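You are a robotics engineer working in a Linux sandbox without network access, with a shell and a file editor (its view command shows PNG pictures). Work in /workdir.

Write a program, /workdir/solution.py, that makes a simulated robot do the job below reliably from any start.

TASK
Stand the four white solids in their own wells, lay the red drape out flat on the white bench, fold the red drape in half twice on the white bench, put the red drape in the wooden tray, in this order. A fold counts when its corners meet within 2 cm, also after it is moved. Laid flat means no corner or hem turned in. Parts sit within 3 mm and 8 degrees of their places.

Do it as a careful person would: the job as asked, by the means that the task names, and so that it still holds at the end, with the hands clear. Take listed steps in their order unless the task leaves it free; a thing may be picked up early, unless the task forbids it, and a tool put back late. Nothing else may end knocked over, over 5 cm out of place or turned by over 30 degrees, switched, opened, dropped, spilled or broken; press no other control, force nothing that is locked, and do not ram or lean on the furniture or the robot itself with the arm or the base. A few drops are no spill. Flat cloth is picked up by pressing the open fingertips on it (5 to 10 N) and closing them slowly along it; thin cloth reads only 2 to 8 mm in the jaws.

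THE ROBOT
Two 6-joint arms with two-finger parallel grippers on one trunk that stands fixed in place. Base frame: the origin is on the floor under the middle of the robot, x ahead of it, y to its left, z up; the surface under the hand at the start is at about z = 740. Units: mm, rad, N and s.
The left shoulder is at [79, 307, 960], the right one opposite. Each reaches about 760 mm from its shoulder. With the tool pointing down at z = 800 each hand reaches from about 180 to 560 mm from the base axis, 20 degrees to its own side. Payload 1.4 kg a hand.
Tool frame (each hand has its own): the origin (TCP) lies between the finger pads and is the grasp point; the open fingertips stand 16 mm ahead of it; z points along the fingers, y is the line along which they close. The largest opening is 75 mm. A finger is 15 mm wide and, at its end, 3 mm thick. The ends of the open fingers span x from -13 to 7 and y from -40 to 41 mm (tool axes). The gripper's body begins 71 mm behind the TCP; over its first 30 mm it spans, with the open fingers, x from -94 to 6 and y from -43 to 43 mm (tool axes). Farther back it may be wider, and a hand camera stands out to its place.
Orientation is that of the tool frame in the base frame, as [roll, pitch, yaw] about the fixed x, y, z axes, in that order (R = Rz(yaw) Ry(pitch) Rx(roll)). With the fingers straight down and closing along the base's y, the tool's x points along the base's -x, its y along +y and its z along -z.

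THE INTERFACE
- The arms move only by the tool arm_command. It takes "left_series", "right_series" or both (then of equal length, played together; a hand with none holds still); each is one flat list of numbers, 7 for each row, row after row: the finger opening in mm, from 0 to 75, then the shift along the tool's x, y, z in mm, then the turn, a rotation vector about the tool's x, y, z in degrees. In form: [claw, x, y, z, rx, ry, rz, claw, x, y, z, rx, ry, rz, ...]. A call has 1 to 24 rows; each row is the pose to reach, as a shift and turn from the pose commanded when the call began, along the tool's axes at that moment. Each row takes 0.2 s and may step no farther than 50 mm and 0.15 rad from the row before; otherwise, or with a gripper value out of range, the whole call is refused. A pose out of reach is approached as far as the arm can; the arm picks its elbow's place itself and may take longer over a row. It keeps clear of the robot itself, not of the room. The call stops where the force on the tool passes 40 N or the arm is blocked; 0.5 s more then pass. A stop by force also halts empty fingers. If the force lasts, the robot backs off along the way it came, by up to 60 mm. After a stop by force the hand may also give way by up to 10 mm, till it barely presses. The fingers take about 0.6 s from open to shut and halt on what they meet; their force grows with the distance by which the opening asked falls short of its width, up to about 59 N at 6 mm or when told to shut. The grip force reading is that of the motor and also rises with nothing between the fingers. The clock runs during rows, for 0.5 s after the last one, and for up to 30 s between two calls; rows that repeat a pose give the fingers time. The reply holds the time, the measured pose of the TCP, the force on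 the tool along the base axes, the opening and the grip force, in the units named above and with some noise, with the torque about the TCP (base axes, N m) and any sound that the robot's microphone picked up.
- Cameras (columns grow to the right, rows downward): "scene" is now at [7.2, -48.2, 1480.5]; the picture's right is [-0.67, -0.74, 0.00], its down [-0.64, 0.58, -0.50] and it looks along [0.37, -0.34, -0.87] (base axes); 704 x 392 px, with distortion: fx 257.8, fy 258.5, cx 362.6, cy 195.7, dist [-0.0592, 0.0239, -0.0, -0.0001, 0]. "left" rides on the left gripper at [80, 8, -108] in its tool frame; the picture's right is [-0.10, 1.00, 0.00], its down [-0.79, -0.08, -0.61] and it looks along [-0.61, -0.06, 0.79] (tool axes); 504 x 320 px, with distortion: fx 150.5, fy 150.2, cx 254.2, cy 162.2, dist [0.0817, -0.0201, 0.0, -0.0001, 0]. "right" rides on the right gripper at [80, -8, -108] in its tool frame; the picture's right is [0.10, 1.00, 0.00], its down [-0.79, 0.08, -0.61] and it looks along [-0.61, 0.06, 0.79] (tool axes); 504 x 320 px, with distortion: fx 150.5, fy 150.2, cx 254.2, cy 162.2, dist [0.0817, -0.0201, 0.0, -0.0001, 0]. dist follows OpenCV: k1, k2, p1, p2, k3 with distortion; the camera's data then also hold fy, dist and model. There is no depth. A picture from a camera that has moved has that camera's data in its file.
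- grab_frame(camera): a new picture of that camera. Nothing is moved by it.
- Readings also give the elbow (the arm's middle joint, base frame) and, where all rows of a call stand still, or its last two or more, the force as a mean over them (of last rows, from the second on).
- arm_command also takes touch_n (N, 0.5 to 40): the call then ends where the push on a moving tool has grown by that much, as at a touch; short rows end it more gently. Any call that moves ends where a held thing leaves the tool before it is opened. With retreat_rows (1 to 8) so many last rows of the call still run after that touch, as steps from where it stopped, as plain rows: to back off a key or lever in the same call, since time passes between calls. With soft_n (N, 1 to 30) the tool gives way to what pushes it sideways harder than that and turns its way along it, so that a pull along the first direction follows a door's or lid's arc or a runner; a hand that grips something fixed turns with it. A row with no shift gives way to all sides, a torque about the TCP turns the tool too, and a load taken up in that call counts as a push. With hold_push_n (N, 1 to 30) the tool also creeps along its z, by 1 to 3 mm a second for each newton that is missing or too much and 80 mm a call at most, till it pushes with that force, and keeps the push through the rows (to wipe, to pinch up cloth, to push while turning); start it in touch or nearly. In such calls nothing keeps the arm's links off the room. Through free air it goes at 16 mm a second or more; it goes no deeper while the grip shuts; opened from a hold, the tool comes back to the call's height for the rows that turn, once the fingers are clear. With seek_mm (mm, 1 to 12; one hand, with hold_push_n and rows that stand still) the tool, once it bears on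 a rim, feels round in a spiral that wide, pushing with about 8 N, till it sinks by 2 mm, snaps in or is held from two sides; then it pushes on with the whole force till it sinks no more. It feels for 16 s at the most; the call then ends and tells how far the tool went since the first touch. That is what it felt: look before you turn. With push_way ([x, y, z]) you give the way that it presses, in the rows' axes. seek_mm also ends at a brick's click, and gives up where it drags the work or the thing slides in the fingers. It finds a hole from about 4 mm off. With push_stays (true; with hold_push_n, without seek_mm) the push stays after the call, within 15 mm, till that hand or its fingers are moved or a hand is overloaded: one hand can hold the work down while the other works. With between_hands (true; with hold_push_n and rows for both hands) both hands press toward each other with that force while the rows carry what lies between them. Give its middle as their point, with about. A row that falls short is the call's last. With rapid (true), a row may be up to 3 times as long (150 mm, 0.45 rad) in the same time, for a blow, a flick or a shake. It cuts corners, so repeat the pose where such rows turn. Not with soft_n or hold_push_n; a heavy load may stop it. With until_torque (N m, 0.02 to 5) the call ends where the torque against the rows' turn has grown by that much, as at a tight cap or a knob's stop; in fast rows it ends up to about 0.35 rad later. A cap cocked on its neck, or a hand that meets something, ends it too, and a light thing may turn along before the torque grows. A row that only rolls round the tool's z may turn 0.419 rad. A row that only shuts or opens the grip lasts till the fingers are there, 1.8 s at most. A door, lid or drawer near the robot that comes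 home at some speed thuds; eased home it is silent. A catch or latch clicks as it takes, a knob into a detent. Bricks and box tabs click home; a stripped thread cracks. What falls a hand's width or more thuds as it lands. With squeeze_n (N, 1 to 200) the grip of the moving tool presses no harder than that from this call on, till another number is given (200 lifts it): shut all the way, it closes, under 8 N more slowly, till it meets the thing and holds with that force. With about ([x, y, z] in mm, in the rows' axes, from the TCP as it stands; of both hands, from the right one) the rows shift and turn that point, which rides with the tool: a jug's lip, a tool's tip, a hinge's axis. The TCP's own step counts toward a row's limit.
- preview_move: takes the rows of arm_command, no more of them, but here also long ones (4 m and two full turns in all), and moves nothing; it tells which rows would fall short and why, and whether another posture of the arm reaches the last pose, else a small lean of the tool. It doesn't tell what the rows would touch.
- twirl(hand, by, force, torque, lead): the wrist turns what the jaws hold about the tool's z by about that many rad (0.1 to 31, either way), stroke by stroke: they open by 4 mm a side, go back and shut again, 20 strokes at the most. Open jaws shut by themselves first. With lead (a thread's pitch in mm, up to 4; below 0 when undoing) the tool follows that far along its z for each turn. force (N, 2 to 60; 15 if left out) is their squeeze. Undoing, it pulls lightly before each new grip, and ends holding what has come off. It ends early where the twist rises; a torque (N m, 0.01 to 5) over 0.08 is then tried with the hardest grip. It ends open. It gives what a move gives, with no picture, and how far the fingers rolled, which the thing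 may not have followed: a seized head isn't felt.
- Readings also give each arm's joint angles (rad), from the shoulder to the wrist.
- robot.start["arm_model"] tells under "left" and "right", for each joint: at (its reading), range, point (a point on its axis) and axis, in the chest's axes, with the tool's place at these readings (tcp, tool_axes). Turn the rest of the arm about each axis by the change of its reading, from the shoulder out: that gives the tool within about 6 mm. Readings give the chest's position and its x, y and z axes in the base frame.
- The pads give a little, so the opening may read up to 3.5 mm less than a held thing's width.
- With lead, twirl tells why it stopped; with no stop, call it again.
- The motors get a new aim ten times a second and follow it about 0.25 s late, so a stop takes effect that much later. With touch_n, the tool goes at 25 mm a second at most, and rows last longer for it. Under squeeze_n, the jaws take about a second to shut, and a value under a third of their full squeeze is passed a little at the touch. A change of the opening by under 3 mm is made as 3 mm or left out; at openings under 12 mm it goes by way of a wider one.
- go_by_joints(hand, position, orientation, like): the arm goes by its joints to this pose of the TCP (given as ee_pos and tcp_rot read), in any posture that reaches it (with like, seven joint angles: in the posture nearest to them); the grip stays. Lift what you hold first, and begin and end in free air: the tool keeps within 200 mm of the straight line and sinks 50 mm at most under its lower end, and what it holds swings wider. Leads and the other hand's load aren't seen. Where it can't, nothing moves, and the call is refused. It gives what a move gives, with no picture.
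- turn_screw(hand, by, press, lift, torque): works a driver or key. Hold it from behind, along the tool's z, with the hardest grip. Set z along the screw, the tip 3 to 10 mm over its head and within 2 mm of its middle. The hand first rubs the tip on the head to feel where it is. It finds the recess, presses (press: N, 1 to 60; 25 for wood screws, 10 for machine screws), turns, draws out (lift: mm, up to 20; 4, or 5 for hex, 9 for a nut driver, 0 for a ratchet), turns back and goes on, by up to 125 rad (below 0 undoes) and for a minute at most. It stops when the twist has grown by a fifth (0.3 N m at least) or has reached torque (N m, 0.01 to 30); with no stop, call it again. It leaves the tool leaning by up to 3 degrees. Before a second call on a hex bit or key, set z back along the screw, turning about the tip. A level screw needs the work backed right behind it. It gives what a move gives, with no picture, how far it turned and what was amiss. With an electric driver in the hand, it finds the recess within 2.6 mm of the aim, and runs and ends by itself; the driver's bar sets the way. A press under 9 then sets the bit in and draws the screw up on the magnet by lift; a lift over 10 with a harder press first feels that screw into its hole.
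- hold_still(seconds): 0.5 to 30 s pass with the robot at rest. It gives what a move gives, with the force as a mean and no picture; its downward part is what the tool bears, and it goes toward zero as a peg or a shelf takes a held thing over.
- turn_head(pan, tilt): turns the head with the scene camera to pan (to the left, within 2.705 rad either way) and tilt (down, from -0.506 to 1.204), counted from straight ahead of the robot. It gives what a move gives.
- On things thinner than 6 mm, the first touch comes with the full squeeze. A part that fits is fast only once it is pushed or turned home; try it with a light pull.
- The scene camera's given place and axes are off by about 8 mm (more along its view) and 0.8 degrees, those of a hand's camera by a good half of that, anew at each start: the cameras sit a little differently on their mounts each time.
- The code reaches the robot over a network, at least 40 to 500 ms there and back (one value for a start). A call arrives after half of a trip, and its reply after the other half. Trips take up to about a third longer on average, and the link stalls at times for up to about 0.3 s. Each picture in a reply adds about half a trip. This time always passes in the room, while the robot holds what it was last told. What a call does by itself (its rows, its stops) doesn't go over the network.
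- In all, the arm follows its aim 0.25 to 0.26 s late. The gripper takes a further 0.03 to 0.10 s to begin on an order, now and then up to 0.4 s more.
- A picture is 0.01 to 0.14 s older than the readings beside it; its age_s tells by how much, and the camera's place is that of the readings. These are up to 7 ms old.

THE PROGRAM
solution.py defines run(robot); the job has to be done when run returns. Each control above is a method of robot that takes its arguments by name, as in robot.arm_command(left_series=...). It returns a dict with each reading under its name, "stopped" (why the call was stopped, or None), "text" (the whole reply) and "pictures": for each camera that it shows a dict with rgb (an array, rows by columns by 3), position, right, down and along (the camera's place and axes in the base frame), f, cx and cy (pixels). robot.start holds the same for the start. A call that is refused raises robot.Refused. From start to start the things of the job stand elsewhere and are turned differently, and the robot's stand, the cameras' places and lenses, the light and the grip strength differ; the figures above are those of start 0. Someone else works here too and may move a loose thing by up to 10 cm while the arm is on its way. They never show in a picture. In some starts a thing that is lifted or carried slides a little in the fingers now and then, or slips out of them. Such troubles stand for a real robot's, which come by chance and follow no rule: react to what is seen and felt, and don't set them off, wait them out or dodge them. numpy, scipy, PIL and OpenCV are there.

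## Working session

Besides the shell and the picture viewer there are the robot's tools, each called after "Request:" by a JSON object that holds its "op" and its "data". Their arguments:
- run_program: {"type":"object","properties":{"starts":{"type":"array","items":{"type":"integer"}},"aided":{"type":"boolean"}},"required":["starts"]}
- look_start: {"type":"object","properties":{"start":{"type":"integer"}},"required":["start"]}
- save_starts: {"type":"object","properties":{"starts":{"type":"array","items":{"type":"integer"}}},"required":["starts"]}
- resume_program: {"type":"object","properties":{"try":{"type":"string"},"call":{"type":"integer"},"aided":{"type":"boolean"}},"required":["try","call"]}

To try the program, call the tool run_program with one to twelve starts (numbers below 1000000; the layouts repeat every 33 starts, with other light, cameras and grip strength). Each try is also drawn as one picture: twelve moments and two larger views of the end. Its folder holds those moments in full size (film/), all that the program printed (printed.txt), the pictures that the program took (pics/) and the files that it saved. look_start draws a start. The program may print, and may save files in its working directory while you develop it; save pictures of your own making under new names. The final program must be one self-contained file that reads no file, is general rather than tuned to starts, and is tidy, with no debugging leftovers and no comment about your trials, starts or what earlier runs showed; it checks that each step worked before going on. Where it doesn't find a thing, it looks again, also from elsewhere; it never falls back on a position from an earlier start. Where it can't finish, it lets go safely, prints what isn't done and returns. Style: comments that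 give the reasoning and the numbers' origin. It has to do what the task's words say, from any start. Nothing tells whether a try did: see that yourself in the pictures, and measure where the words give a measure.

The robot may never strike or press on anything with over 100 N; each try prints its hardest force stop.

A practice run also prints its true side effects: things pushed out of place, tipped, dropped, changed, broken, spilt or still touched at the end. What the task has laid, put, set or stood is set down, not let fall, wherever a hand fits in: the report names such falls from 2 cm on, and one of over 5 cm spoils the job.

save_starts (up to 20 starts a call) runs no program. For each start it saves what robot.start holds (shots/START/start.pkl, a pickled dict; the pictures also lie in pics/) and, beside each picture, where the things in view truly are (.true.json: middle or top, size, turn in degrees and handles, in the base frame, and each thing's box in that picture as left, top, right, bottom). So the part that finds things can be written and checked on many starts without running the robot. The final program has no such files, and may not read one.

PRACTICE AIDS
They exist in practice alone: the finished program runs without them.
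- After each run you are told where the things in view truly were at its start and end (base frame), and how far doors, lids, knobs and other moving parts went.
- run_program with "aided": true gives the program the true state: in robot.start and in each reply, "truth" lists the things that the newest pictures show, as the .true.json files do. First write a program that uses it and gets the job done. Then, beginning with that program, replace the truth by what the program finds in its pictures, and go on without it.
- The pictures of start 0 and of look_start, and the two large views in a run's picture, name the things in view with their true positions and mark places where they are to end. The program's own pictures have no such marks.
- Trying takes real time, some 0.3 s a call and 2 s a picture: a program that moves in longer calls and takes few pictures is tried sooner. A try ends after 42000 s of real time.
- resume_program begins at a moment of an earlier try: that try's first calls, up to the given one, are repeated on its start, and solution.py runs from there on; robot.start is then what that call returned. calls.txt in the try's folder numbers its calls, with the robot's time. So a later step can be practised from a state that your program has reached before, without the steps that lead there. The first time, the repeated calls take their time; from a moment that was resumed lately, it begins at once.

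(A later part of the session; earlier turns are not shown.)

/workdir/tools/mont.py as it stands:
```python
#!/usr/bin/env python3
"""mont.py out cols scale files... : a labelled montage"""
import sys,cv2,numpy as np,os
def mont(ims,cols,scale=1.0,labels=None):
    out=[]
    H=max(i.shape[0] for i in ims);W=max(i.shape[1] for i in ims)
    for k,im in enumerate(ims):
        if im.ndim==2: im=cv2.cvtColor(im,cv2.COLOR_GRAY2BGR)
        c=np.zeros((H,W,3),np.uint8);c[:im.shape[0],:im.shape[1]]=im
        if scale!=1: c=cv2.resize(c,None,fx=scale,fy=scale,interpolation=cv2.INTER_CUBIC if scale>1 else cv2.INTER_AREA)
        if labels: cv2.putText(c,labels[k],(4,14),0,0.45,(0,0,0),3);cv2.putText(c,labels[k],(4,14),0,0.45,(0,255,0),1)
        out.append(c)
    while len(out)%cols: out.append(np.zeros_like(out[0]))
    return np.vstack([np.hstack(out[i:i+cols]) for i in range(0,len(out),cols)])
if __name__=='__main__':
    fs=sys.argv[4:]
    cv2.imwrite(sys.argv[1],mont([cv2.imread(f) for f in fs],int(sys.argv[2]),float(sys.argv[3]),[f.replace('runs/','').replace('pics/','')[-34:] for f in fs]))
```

Request:
{"op": "run_program", "data": {"starts": [0,1,2,9,11,12,17,18,24,27,30,32], "aided": true}}

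```text
start 0: the program crashed; ended at 3 s after 3 calls; force stops 0; side effects: none; picture: runs/012_start0/film.png
truly, at the start (base frame, mm): wooden holder middle [661.0, -84.0, 752.0], turned -14.0 degrees; white cube middle [446.0, 107.0, 770.0], turned -65.0 degrees; white cylinder middle [517.0, 72.0, 783.0], turned -159.0 degrees; white six-sided prism middle [587.0, 165.0, 779.0], turned -21.0 degrees; white ball middle [507.0, 202.0, 774.0], turned -136.0 degrees; red drape middle [317.0, -185.0, 758.0], its own corners [[366.0, -192.0, 741.0], [332.0, -60.0, 741.0], [288.0, -206.0, 748.0], [332.0, -317.0, 741.0]], 23% lying open; white bench top [450.0, -252.0, 740.0], turned 45.0 degrees; parts board middle [504.0, 144.0, 747.0], turned -136.0 degrees; wooden tray middle [86.0, -474.0, 754.0], turned -145.0 degrees
truly, at the end (base frame, mm): wooden holder middle [661.0, -84.0, 752.0], turned -14.0 degrees; white cube middle [446.0, 107.0, 770.0], turned -65.0 degrees; white cylinder middle [517.0, 72.0, 783.0], turned -159.0 degrees; white six-sided prism middle [587.0, 165.0, 779.0], turned -21.0 degrees; white ball middle [507.0, 202.0, 774.0], turned -136.0 degrees; red drape middle [317.0, -185.0, 758.0], its own corners [[366.0, -192.0, 741.0], [332.0, -60.0, 741.0], [288.0, -206.0, 748.0], [332.0, -317.0, 741.0]], 23% lying open; white bench top [450.0, -252.0, 740.0], turned 45.0 degrees; parts board middle [504.0, 144.0, 747.0], turned -136.0 degrees; wooden tray middle [86.0, -474.0, 754.0], turned -145.0 degrees
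Traceback (most recent call last):
  File "solution.py", line 408, in run
    rig.play({L: L.swing(SHOULDER["left"] + 210 * level(1.9) + 20 * UP, tool_turn(1.9)), R: R.swing(SHOULDER["right"] + 210 * level(-2.3) + 20 * UP, tool_turn(-2.3))})
    ~~~~~~~~^^^^^^^^^^^^^^^^^^^^^^^^^^^^^^^^^^^^^^^^^^^^^^^^^^^^^^^^^^^^^^^^^^^^^^^^^^^^^^^^^^^^^^^^^^^^^^^^^^^^^^^^^^^^^^^^^^^^^^^^^^^^^^^^^^^^^^^^^^^^^^^^^^^^^^^^^^^
  File "solution.py", line 292, in play
    if not self.send({a: r[first:first + CALL_ROWS] for a, r in rows.items()}, options):
           ~~~~~~~~~^^^^^^^^^^^^^^^^^^^^^^^^^^^^^^^^^^^^^^^^^^^^^^^^^^^^^^^^^^^^^^^^^^^
  File "solution.py", line 303, in send
    self.note(self.robot.arm_command(**series, **options))
              ~~~~~~~~~~~~~~~~~~~~~~^^^^^^^^^^^^^^^^^^^^^
Refused: 75.1 is not a number from 0 to 75

start 1: the program crashed; ended at 9 s after 5 calls; force stops 0; side effects: none; picture: runs/012_start1/film.png
truly, at the start (base frame, mm): wooden holder middle [511.0, 524.0, 752.0], turned 50.0 degrees; white cube middle [234.0, 455.0, 770.0], turned -93.0 degrees; white cylinder middle [388.0, 456.0, 764.0], turned -86.0 degrees; white six-sided prism middle [321.0, 588.0, 776.0], turned -102.0 degrees; white ball middle [238.0, 539.0, 774.0], turned -93.0 degrees; red drape middle [443.0, 166.0, 758.0], its own corners [[483.0, 195.0, 740.0], [377.0, 268.0, 745.0], [440.0, 133.0, 741.0], [558.0, 116.0, 741.0]], 23% lying open; drape tray top [326.0, -211.0, 745.0], turned -95.0 degrees; parts board middle [276.0, 494.0, 747.0], turned -93.0 degrees; wooden tray middle [326.0, -211.0, 754.0], turned -95.0 degrees
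truly, at the end (base frame, mm): wooden holder middle [511.0, 524.0, 752.0], turned 50.0 degrees; white cube middle [234.0, 455.0, 770.0], turned -93.0 degrees; white cylinder middle [388.0, 456.0, 764.0], turned -86.0 degrees; white six-sided prism middle [321.0, 588.0, 776.0], turned -102.0 degrees; white ball middle [238.0, 539.0, 774.0], turned -93.0 degrees; red drape middle [443.0, 166.0, 758.0], its own corners [[483.0, 195.0, 740.0], [377.0, 268.0, 745.0], [440.0, 133.0, 741.0], [558.0, 116.0, 741.0]], 23% lying open; drape tray top [326.0, -211.0, 745.0], turned -95.0 degrees; parts board middle [276.0, 494.0, 747.0], turned -93.0 degrees
Traceback (most recent call last):
  File "solution.py", line 410, in run
    hc = np.array(th["wooden holder"]["centre"]); tc = np.array(th["wooden tray"]["centre"])
                                                                ~~^^^^^^^^^^^^^^^
KeyError: 'wooden tray'

start 2: the program crashed; ended at 8 s after 5 calls; force stops 0; side effects: none; picture: runs/012_start2/film.png
truly, at the start (base frame, mm): wooden holder middle [477.0, 643.0, 752.0], turned 172.0 degrees; white cube middle [232.0, 491.0, 770.0], turned -103.0 degrees; white cylinder middle [347.0, 537.0, 780.0], turned -168.0 degrees; white six-sided prism middle [307.0, 627.0, 776.0], turned 104.0 degrees; white ball middle [220.0, 584.0, 774.0], turned -98.0 degrees; red drape middle [452.0, 211.0, 764.0], its own corners [[482.0, 237.0, 741.0], [381.0, 309.0, 741.0], [442.0, 174.0, 742.0], [541.0, 133.0, 741.0]], 22% lying open; white bench top [496.0, 240.0, 740.0], turned 90.0 degrees; drape tray top [363.0, -4.0, 745.0], turned -81.0 degrees; wooden tray middle [363.0, -4.0, 754.0], turned -81.0 degrees; parts board middle [254.0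, 537.0, 747.0], turned -98.0 degrees
truly, at the end (base frame, mm): wooden holder middle [477.0, 643.0, 752.0], turned 172.0 degrees; white cube middle [232.0, 491.0, 770.0], turned -103.0 degrees; white cylinder middle [347.0, 537.0, 780.0], turned -168.0 degrees; white six-sided prism middle [307.0, 627.0, 776.0], turned 104.0 degrees; white ball middle [220.0, 584.0, 774.0], turned -98.0 degrees; red drape middle [452.0, 211.0, 764.0], its own corners [[482.0, 237.0, 741.0], [381.0, 309.0, 741.0], [442.0, 174.0, 742.0], [541.0, 133.0, 741.0]], 22% lying open; white bench top [496.0, 240.0, 740.0], turned 90.0 degrees; drape tray top [363.0, -4.0, 745.0], turned -81.0 degrees; parts board middle [254.0, 537.0, 747.0], turned -98.0 degrees
Traceback (most recent call last):
  File "solution.py", line 410, in run
    hc = np.array(th["wooden holder"]["centre"]); tc = np.array(th["wooden tray"]["centre"])
                                                                ~~^^^^^^^^^^^^^^^
KeyError: 'wooden tray'

start 9: the program crashed; ended at 10 s after 5 calls; force stops 0; side effects: none; picture: runs/012_start9/film.png
truly, at the start (base frame, mm): wooden holder middle [477.0, 417.0, 752.0], turned -177.0 degrees; white cube middle [301.0, 442.0, 770.0], turned -180.0 degrees; white cylinder middle [270.0, 332.0, 764.0], turned 174.0 degrees; white six-sided prism middle [282.0, 503.0, 779.0], turned -89.0 degrees; white ball middle [202.0, 502.0, 774.0], turned -89.0 degrees; red drape middle [388.0, 149.0, 761.0], its own corners [[428.0, 183.0, 741.0], [303.0, 241.0, 741.0], [376.0, 89.0, 741.0], [492.0, 74.0, 741.0]], 22% lying open; white bench top [496.0, 140.0, 740.0], turned 90.0 degrees; drape tray top [376.0, -105.0, 745.0], turned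 -85.0 degrees; wooden tray middle [376.0, -105.0, 754.0], turned -85.0 degrees; parts board middle [242.0, 460.0, 747.0], turned -89.0 degrees
truly, at the end (base frame, mm): wooden holder middle [477.0, 417.0, 752.0], turned -177.0 degrees; white cube middle [301.0, 442.0, 770.0], turned -180.0 degrees; white cylinder middle [270.0, 332.0, 764.0], turned 174.0 degrees; white six-sided prism middle [282.0, 503.0, 779.0], turned -89.0 degrees; white ball middle [202.0, 502.0, 774.0], turned -89.0 degrees; red drape middle [388.0, 149.0, 761.0], its own corners [[428.0, 183.0, 741.0], [303.0, 241.0, 741.0], [376.0, 89.0, 741.0], [492.0, 74.0, 741.0]], 22% lying open; white bench top [496.0, 140.0, 740.0], turned 90.0 degrees; drape tray top [376.0, -105.0, 745.0], turned -85.0 degrees; parts board middle [242.0, 460.0, 747.0], turned -89.0 degrees
Traceback (most recent call last):
  File "solution.py", line 410, in run
    hc = np.array(th["wooden holder"]["centre"]); tc = np.array(th["wooden tray"]["centre"])
                                                                ~~^^^^^^^^^^^^^^^
KeyError: 'wooden tray'

start 11: the program crashed; ended at 10 s after 5 calls; force stops 0; side effects: none; picture: runs/012_start11/film.png
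truly, at the start (base frame, mm): wooden holder middle [488.0, 548.0, 752.0], turned -85.0 degrees; white cube middle [242.0, 462.0, 768.0], turned -160.0 degrees; white cylinder middle [314.0, 492.0, 783.0], turned -144.0 degrees; white six-sided prism middle [353.0, 572.0, 776.0], turned 12.0 degrees; white ball middle [222.0, 594.0, 774.0], turned -88.0 degrees; red drape middle [423.0, 275.0, 759.0], its own corners [[461.0, 298.0, 740.0], [354.0, 370.0, 741.0], [413.0, 244.0, 743.0], [533.0, 193.0, 741.0]], 21% lying open; white bench top [496.0, 240.0, 740.0], turned 90.0 degrees; drape tray top [355.0, -187.0, 745.0], turned -96.0 degrees; parts board middle [263.0, 554.0, 747.0], turned -88.0 degrees; wooden tray middle [355.0, -187.0, 754.0], turned -96.0 degrees
truly, at the end (base frame, mm): wooden holder middle [488.0, 548.0, 752.0], turned -85.0 degrees; white cube middle [242.0, 462.0, 768.0], turned -160.0 degrees; white cylinder middle [314.0, 492.0, 783.0], turned -144.0 degrees; white six-sided prism middle [353.0, 572.0, 776.0], turned 12.0 degrees; white ball middle [222.0, 594.0, 774.0], turned -88.0 degrees; red drape middle [423.0, 275.0, 759.0], its own corners [[461.0, 298.0, 740.0], [354.0, 370.0, 741.0], [413.0, 244.0, 743.0], [533.0, 193.0, 741.0]], 21% lying open; white bench top [496.0, 240.0, 740.0], turned 90.0 degrees; drape tray top [355.0, -187.0, 745.0], turned -96.0 degrees; parts board middle [263.0, 554.0, 747.0], turned -88.0 degrees
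Traceback (most recent call last):
  File "solution.py", line 410, in run
    hc = np.array(th["wooden holder"]["centre"]); tc = np.array(th["wooden tray"]["centre"])
                                                                ~~^^^^^^^^^^^^^^^
KeyError: 'wooden tray'

start 12: the program ran to its end; ended at 76 s after 39 calls; force stops 0; side effects: none; picture: runs/012_start12/film.png
truly, at the start (base frame, mm): wooden holder middle [694.0, -7.0, 752.0], turned -88.0 degrees; white cube middle [471.0, 70.0, 770.0], turned 42.0 degrees; white cylinder middle [548.0, 86.0, 783.0], turned 43.0 degrees; white six-sided prism middle [617.0, 148.0, 776.0], turned 62.0 degrees; white ball middle [525.0, 169.0, 774.0], turned -136.0 degrees; red drape middle [408.0, -255.0, 760.0], its own corners [[449.0, -245.0, 741.0], [424.0, -126.0, 741.0], [361.0, -336.0, 741.0], [458.0, -386.0, 741.0]], 25% lying open; white bench top [485.0, -287.0, 740.0], turned 45.0 degrees; wooden tray middle [138.0, -466.0, 754.0], turned -143.0 degrees; parts board middle [523.0, 111.0, 747.0], turned -136.0 degrees
truly, at the end (base frame, mm): wooden holder middle [694.0, -7.0, 752.0], turned -88.0 degrees; white cube middle [471.0, 70.0, 770.0], turned 42.0 degrees; white cylinder middle [548.0, 86.0, 783.0], turned 43.0 degrees; white six-sided prism middle [617.0, 148.0, 776.0], turned 62.0 degrees; white ball middle [525.0, 169.0, 774.0], turned -136.0 degrees; red drape middle [408.0, -255.0, 760.0], its own corners [[449.0, -245.0, 741.0], [424.0, -126.0, 741.0], [361.0, -336.0, 741.0], [458.0, -386.0, 741.0]], 25% lying open; drape tray top [138.0, -466.0, 745.0], turned -143.0 degrees; wooden tray middle [138.0, -466.0, 754.0], turned -143.0 degrees

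start 17: the program crashed; ended at 3 s after 3 calls; force stops 0; side effects: none; picture: runs/012_start17/film.png
truly, at the start (base frame, mm): wooden holder middle [519.0, 490.0, 752.0], turned -80.0 degrees; white cube middle [237.0, 444.0, 770.0], turned -16.0 degrees; white cylinder middle [310.0, 382.0, 780.0], turned -139.0 degrees; white six-sided prism middle [355.0, 456.0, 776.0], turned 164.0 degrees; white ball middle [346.0, 527.0, 772.0], turned -108.0 degrees; red drape middle [449.0, 74.0, 763.0], its own corners [[497.0, 111.0, 741.0], [377.0, 179.0, 741.0], [445.0, 47.0, 747.0], [540.0, -10.0, 751.0]], 21% lying open; white bench top [496.0, 140.0, 740.0], turned 90.0 degrees; drape tray top [364.0, -207.0, 745.0], turned -72.0 degrees; parts board middle [268.0, 490.0, 747.0], turned -102.0 degrees; wooden tray middle [364.0, -207.0, 754.0], turned -72.0 degrees
truly, at the end (base frame, mm): wooden holder middle [519.0, 490.0, 752.0], turned -80.0 degrees; white cube middle [237.0, 444.0, 770.0], turned -16.0 degrees; white cylinder middle [310.0, 382.0, 780.0], turned -139.0 degrees; white six-sided prism middle [355.0, 456.0, 776.0], turned 164.0 degrees; white ball middle [346.0, 527.0, 772.0], turned -108.0 degrees; red drape middle [449.0, 74.0, 763.0], its own corners [[497.0, 111.0, 741.0], [377.0, 179.0, 741.0], [445.0, 47.0, 747.0], [540.0, -10.0, 751.0]], 21% lying open; white bench top [496.0, 140.0, 740.0], turned 90.0 degrees; drape tray top [364.0, -207.0, 745.0], turned -72.0 degrees; parts board middle [268.0, 490.0, 747.0], turned -102.0 degrees; wooden tray middle [364.0, -207.0, 754.0], turned -72.0 degrees
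Traceback (most recent call last):
  File "solution.py", line 408, in run
    rig.play({L: L.swing(SHOULDER["left"] + 210 * level(1.9) + 20 * UP, tool_turn(1.9)), R: R.swing(SHOULDER["right"] + 210 * level(-2.3) + 20 * UP, tool_turn(-2.3))})
    ~~~~~~~~^^^^^^^^^^^^^^^^^^^^^^^^^^^^^^^^^^^^^^^^^^^^^^^^^^^^^^^^^^^^^^^^^^^^^^^^^^^^^^^^^^^^^^^^^^^^^^^^^^^^^^^^^^^^^^^^^^^^^^^^^^^^^^^^^^^^^^^^^^^^^^^^^^^^^^^^^^^
  File "solution.py", line 292, in play
    if not self.send({a: r[first:first + CALL_ROWS] for a, r in rows.items()}, options):
           ~~~~~~~~~^^^^^^^^^^^^^^^^^^^^^^^^^^^^^^^^^^^^^^^^^^^^^^^^^^^^^^^^^^^^^^^^^^^
  File "solution.py", line 303, in send
    self.note(self.robot.arm_command(**series, **options))
              ~~~~~~~~~~~~~~~~~~~~~~^^^^^^^^^^^^^^^^^^^^^
Refused: 75.1 is not a number from 0 to 75

start 18: the program crashed; ended at 9 s after 5 calls; force stops 0; side effects: none; picture: runs/012_start18/film.png
truly, at the start (base frame, mm): wooden holder middle [511.0, 462.0, 752.0], turned -76.0 degrees; white cube middle [238.0, 426.0, 770.0], turned -97.0 degrees; white cylinder middle [315.0, 430.0, 783.0], turned 41.0 degrees; white six-sided prism middle [346.0, 511.0, 779.0], turned 51.0 degrees; white ball middle [191.0, 599.0, 764.0], turned 53.0 degrees; red drape middle [382.0, 139.0, 759.0], its own corners [[387.0, 181.0, 741.0], [291.0, 236.0, 741.0], [379.0, 73.0, 742.0], [488.0, 47.0, 741.0]], 22% lying open; white bench top [496.0, 190.0, 740.0], turned 90.0 degrees; drape tray top [371.0, -126.0, 745.0], turned -88.0 degrees; wooden tray middle [371.0, -126.0, 754.0], turned -88.0 degrees; parts board middle [282.0, 463.0, 747.0], turned -97.0 degrees
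truly, at the end (base frame, mm): wooden holder middle [511.0, 462.0, 752.0], turned -76.0 degrees; white cube middle [238.0, 426.0, 770.0], turned -97.0 degrees; white cylinder middle [315.0, 430.0, 783.0], turned 41.0 degrees; white six-sided prism middle [346.0, 511.0, 779.0], turned 51.0 degrees; white ball middle [191.0, 599.0, 764.0], turned 53.0 degrees; red drape middle [382.0, 139.0, 759.0], its own corners [[387.0, 181.0, 741.0], [291.0, 236.0, 741.0], [379.0, 73.0, 742.0], [488.0, 47.0, 741.0]], 22% lying open; white bench top [496.0, 190.0, 740.0], turned 90.0 degrees; drape tray top [371.0, -126.0, 745.0], turned -88.0 degrees; parts board middle [282.0, 463.0, 747.0], turned -97.0 degrees
Traceback (most recent call last):
  File "solution.py", line 410, in run
    hc = np.array(th["wooden holder"]["centre"]); tc = np.array(th["wooden tray"]["centre"])
                                                                ~~^^^^^^^^^^^^^^^
KeyError: 'wooden tray'

start 24: the program ran to its end; ended at 70 s after 39 calls; force stops 0; side effects: none; picture: runs/012_start24/film.png
truly, at the start (base frame, mm): wooden holder middle [662.0, -125.0, 752.0], turned -28.0 degrees; white cube middle [512.0, 66.0, 770.0], turned 73.0 degrees; white cylinder middle [580.0, 27.0, 783.0], turned -96.0 degrees; white six-sided prism middle [602.0, 104.0, 779.0], turned -24.0 degrees; white ball middle [491.0, -37.0, 764.0], turned 113.0 degrees; red drape middle [409.0, -275.0, 758.0], its own corners [[452.0, -277.0, 741.0], [420.0, -153.0, 742.0], [374.0, -276.0, 741.0], [434.0, -417.0, 741.0]], 23% lying open; white bench top [450.0, -323.0, 740.0], turned 45.0 degrees; wooden tray middle [93.0, -464.0, 754.0], turned -133.0 degrees; parts board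 middle [532.0, 65.0, 747.0], turned -121.0 degrees
truly, at the end (base frame, mm): wooden holder middle [662.0, -125.0, 752.0], turned -28.0 degrees; white cube middle [512.0, 66.0, 770.0], turned 73.0 degrees; white cylinder middle [580.0, 27.0, 783.0], turned -96.0 degrees; white six-sided prism middle [602.0, 104.0, 779.0], turned -24.0 degrees; white ball middle [491.0, -37.0, 764.0], turned 113.0 degrees; red drape middle [409.0, -275.0, 758.0], its own corners [[452.0, -277.0, 741.0], [420.0, -153.0, 742.0], [374.0, -276.0, 741.0], [434.0, -417.0, 741.0]], 23% lying open; white bench top [450.0, -323.0, 740.0], turned 45.0 degrees; drape tray top [93.0, -464.0, 745.0], turned -133.0 degrees; wooden tray middle [93.0, -464.0, 754.0], turned -133.0 degrees

start 27: the program crashed; ended at 9 s after 5 calls; force stops 0; side effects: none; picture: runs/012_start27/film.png
truly, at the start (base frame, mm): wooden holder middle [492.0, 620.0, 752.0], turned -178.0 degrees; white cube middle [268.0, 480.0, 770.0], turned -72.0 degrees; white cylinder middle [348.0, 473.0, 783.0], turned -85.0 degrees; white six-sided prism middle [323.0, 639.0, 777.0], turned -28.0 degrees; white ball middle [223.0, 642.0, 764.0], turned -3.0 degrees; red drape middle [432.0, 277.0, 756.0], its own corners [[473.0, 303.0, 741.0], [373.0, 384.0, 742.0], [419.0, 252.0, 741.0], [554.0, 204.0, 741.0]], 24% lying open; white bench top [496.0, 240.0, 740.0], turned 90.0 degrees; drape tray top [358.0, -75.0, 745.0], turned -76.0 degrees; parts board middle [293.0, 532.0, 747.0], turned -72.0 degrees; wooden tray middle [358.0, -75.0, 754.0], turned -76.0 degrees
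truly, at the end (base frame, mm): wooden holder middle [492.0, 620.0, 752.0], turned -178.0 degrees; white cube middle [268.0, 480.0, 770.0], turned -72.0 degrees; white cylinder middle [348.0, 473.0, 783.0], turned -85.0 degrees; white six-sided prism middle [323.0, 639.0, 777.0], turned -28.0 degrees; white ball middle [223.0, 642.0, 764.0], turned -3.0 degrees; red drape middle [432.0, 277.0, 756.0], its own corners [[473.0, 303.0, 741.0], [373.0, 384.0, 742.0], [419.0, 252.0, 741.0], [554.0, 204.0, 741.0]], 24% lying open; white bench top [496.0, 240.0, 740.0], turned 90.0 degrees; drape tray top [358.0, -75.0, 745.0], turned -76.0 degrees; parts board middle [293.0, 532.0, 747.0], turned -72.0 degrees
Traceback (most recent call last):
  File "solution.py", line 410, in run
    hc = np.array(th["wooden holder"]["centre"]); tc = np.array(th["wooden tray"]["centre"])
                                                                ~~^^^^^^^^^^^^^^^
KeyError: 'wooden tray'

start 30: the program ran to its end; ended at 68 s after 38 calls; force stops 0; side effects: none; picture: runs/012_start30/film.png
truly, at the start (base frame, mm): wooden holder middle [551.0, -160.0, 752.0], turned -169.0 degrees; white cube middle [384.0, 70.0, 770.0], turned -134.0 degrees; white cylinder middle [426.0, -7.0, 783.0], turned 73.0 degrees; white six-sided prism middle [500.0, 75.0, 779.0], turned -134.0 degrees; white ball middle [442.0, 131.0, 774.0], turned -134.0 degrees; red drape middle [341.0, -213.0, 758.0], its own corners [[382.0, -224.0, 740.0], [352.0, -98.0, 741.0], [299.0, -268.0, 741.0], [371.0, -354.0, 741.0]], 21% lying open; white bench top [379.0, -322.0, 740.0], turned 45.0 degrees; drape tray top [26.0, -510.0, 745.0], turned -137.0 degrees; parts board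 middle [442.0, 73.0, 747.0], turned -134.0 degrees; wooden tray middle [26.0, -510.0, 754.0], turned -137.0 degrees
truly, at the end (base frame, mm): wooden holder middle [551.0, -160.0, 752.0], turned -169.0 degrees; white cube middle [384.0, 70.0, 770.0], turned -134.0 degrees; white cylinder middle [426.0, -7.0, 783.0], turned 73.0 degrees; white six-sided prism middle [500.0, 75.0, 779.0], turned -134.0 degrees; white ball middle [442.0, 131.0, 774.0], turned -134.0 degrees; red drape middle [341.0, -213.0, 758.0], its own corners [[382.0, -224.0, 740.0], [352.0, -98.0, 741.0], [299.0, -268.0, 741.0], [371.0, -354.0, 741.0]], 21% lying open; white bench top [379.0, -322.0, 740.0], turned 45.0 degrees; drape tray top [26.0, -510.0, 745.0], turned -137.0 degrees; wooden tray middle [26.0, -510.0, 754.0], turned -137.0 degrees

start 32: the program crashed; ended at 9 s after 5 calls; force stops 0; side effects: none; picture: runs/012_start32/film.png
truly, at the start (base frame, mm): wooden holder middle [523.0, 378.0, 752.0], turned 64.0 degrees; white cube middle [263.0, 403.0, 770.0], turned -81.0 degrees; white cylinder middle [402.0, 421.0, 764.0], turned 93.0 degrees; white six-sided prism middle [287.0, 518.0, 779.0], turned -104.0 degrees; white ball middle [199.0, 544.0, 772.0], turned 17.0 degrees; red drape middle [367.0, 82.0, 761.0], its own corners [[396.0, 121.0, 741.0], [269.0, 160.0, 741.0], [385.0, 25.0, 741.0], [471.0, 37.0, 742.0]], 23% lying open; white bench top [496.0, 140.0, 740.0], turned 90.0 degrees; drape tray top [327.0, -269.0, 745.0], turned -89.0 degrees; parts board middle [273.0, 470.0, 747.0], turned -90.0 degrees; wooden tray middle [327.0, -269.0, 754.0], turned -89.0 degrees
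truly, at the end (base frame, mm): wooden holder middle [523.0, 378.0, 752.0], turned 64.0 degrees; white cube middle [263.0, 403.0, 770.0], turned -81.0 degrees; white cylinder middle [402.0, 421.0, 764.0], turned 93.0 degrees; white six-sided prism middle [287.0, 518.0, 779.0], turned -104.0 degrees; white ball middle [199.0, 544.0, 772.0], turned 17.0 degrees; red drape middle [367.0, 82.0, 761.0], its own corners [[396.0, 121.0, 741.0], [269.0, 160.0, 741.0], [385.0, 25.0, 741.0], [471.0, 37.0, 742.0]], 23% lying open; white bench top [496.0, 140.0, 740.0], turned 90.0 degrees; drape tray top [327.0, -269.0, 745.0], turned -89.0 degrees; parts board middle [273.0, 470.0, 747.0], turned -90.0 degrees
Traceback (most recent call last):
  File "solution.py", line 410, in run
    hc = np.array(th["wooden holder"]["centre"]); tc = np.array(th["wooden tray"]["centre"])
                                                                ~~^^^^^^^^^^^^^^^
KeyError: 'wooden tray'
```

```bash
cd /workdir; cp src/x_run.py old/x_survey.py; grep -H -E 'no view|stopped|taken' runs/012*/log.txt | cut -c1-200; cat runs/012_start12/log.txt;  tools/mont.py v/a.jpg 6 0.48 $(ls runs/012_start12/pics/*.png | tail -11) runs/012_start30/pics/00[1-9]_scene.png $(ls runs/012_start1/pics/*.png | tail -11) runs/012_start27/pics/00[1-9]_scene.png
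```

```text
right [ 284. -502.  966.] [ 2.2  4.2 -0.9]
right [ 300. -483.  966.] [ 0.7 -0.  -0.6]
right [ 250. -552.  920.] [-0.6  0.9 -1.6]
right [ 464. -248.  988.] [ 2.1  3.  -4.6]
right [610. -46. 893.] [-6.3  1.4  2.1]
left [492. 129. 979.] [-3.1 -5.9 -3.1]
left [509.  78. 922.] [-1.8 -1.7 -1.6]
left [539. 156. 922.] [ 0.9  2.1 -0.6]
left [580.  37. 953.] [-3.4 -5.1 -3.6]
left [589.  55. 953.] [ 2.1  1.4 -0.8]
```

View /workdir/v/a.jpg

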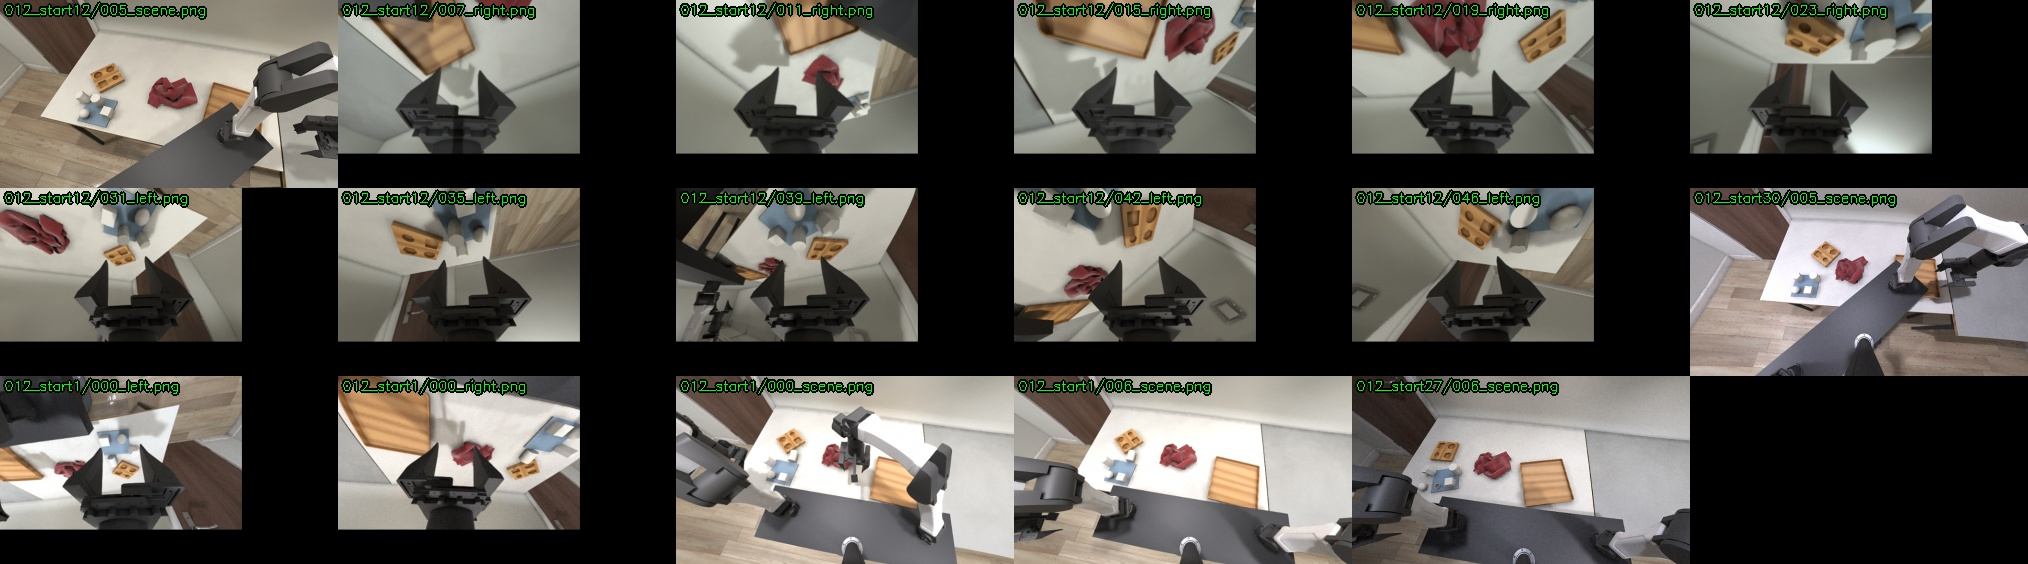

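```bash
cd /workdir && ls -la . src old tools runs | head -120
```

```text
.:
total 64
drwxr-xr-x 10 agent agent  4096 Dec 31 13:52 .
drwxr-xr-x 22 root  root   4096 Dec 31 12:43 ..
drwxr-xr-x  2 agent agent  4096 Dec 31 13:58 old
drwxr-xr-x  2 agent agent  4096 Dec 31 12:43 pics
drwxr-xr-x 30 agent agent  4096 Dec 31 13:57 runs
drwxr-xr-x 35 agent agent  4096 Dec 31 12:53 shots
-rw-r--r--  1 agent agent 18052 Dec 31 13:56 solution.py
drwxr-xr-x  2 agent agent  4096 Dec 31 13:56 src
drwxr-xr-x  3 agent agent  4096 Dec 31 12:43 start0
drwxr-xr-x  2 agent agent  4096 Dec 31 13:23 tools
drwxr-xr-x  2 agent agent  4096 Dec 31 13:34 v

old:
total 52
drwxr-xr-x  2 agent agent 4096 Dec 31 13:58 .
drwxr-xr-x 10 agent agent 4096 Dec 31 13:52 ..
-rw-r--r--  1 agent agent 1978 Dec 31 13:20 a2.py
-rw-r--r--  1 agent agent 2551 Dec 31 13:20 a3.py
-rw-r--r--  1 agent agent 2745 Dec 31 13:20 a4.py
-rw-r--r--  1 agent agent 1275 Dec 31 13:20 a5.py
-rw-r--r--  1 agent agent 2482 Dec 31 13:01 e1.py
-rw-r--r--  1 agent agent 1425 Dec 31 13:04 e2.py
-rw-r--r--  1 agent agent 1346 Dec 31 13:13 e3.py
-rw-r--r--  1 agent agent 3510 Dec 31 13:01 kin0.py
-rw-r--r--  1 agent agent  755 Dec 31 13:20 summ.py
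-rw-r--r--  1 agent agent 1666 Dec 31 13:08 vis0.py
-rw-r--r--  1 agent agent 2084 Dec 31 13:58 x_survey.py

runs:
total 120
drwxr-xr-x 30 agent agent 4096 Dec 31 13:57 .
drwxr-xr-x 10 agent agent 4096 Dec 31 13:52 ..
drwxr-xr-x  3 agent agent 4096 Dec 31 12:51 002_start1
drwxr-xr-x  4 agent agent 4096 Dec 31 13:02 004_start3
drwxr-xr-x  4 agent agent 4096 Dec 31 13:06 005_start3
drwxr-xr-x  4 agent agent 4096 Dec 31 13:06 005_start34
drwxr-xr-x  4 agent agent 4096 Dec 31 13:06 005_start40
drwxr-xr-x  4 agent agent 4096 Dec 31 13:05 005_start45
drwxr-xr-x  4 agent agent 4096 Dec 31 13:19 006_start3
drwxr-xr-x  4 agent agent 4096 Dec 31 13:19 006_start34
drwxr-xr-x  4 agent agent 4096 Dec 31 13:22 007_start3
drwxr-xr-x  4 agent agent 4096 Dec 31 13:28 008_start3
drwxr-xr-x  4 agent agent 4096 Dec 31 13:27 008_start36
drwxr-xr-x  4 agent agent 4096 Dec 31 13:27 008_start69
drwxr-xr-x  4 agent agent 4096 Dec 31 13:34 009_start3
drwxr-xr-x  4 agent agent 4096 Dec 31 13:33 009_start36
drwxr-xr-x  4 agent agent 4096 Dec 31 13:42 010_start3
drwxr-xr-x  4 agent agent 4096 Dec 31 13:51 011_start3
drwxr-xr-x  4 agent agent 4096 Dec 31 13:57 012_start0
drwxr-xr-x  4 agent agent 4096 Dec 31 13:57 012_start1
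drwxr-xr-x  4 agent agent 4096 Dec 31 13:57 012_start11
drwxr-xr-x  4 agent agent 4096 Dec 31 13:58 012_start12
drwxr-xr-x  4 agent agent 4096 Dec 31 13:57 012_start17
drwxr-xr-x  4 agent agent 4096 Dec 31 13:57 012_start18
drwxr-xr-x  4 agent agent 4096 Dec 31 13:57 012_start2
drwxr-xr-x  4 agent agent 4096 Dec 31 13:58 012_start24
drwxr-xr-x  4 agent agent 4096 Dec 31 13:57 012_start27
drwxr-xr-x  4 agent agent 4096 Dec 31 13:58 012_start30
drwxr-xr-x  4 agent agent 4096 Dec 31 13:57 012_start32
drwxr-xr-x  4 agent agent 4096 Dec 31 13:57 012_start9

src:
total 36
drwxr-xr-x  2 agent agent 4096 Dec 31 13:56 .
drwxr-xr-x 10 agent agent 4096 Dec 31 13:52 ..
-rw-r--r--  1 agent agent 1301 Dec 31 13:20 00_head.py
-rw-r--r--  1 agent agent 3820 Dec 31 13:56 10_kin.py
-rw-r--r--  1 agent agent 8798 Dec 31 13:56 20_motion.py
-rw-r--r--  1 agent agent 2041 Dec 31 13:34 x_cloth1.py
-rw-r--r--  1 agent agent 2084 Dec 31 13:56 x_run.py

tools:
total 24
drwxr-xr-x  2 agent agent 4096 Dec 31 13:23 .
drwxr-xr-x 10 agent agent 4096 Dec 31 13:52 ..
-rwxr-xr-x  1 agent agent  380 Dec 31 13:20 b.sh
-rwxr-xr-x  1 agent agent  304 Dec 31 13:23 crop.py
-rwxr-xr-x  1 agent agent 1002 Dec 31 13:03 mont.py
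-rw-r--r--  1 agent agent  908 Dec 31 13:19 plot.py
```

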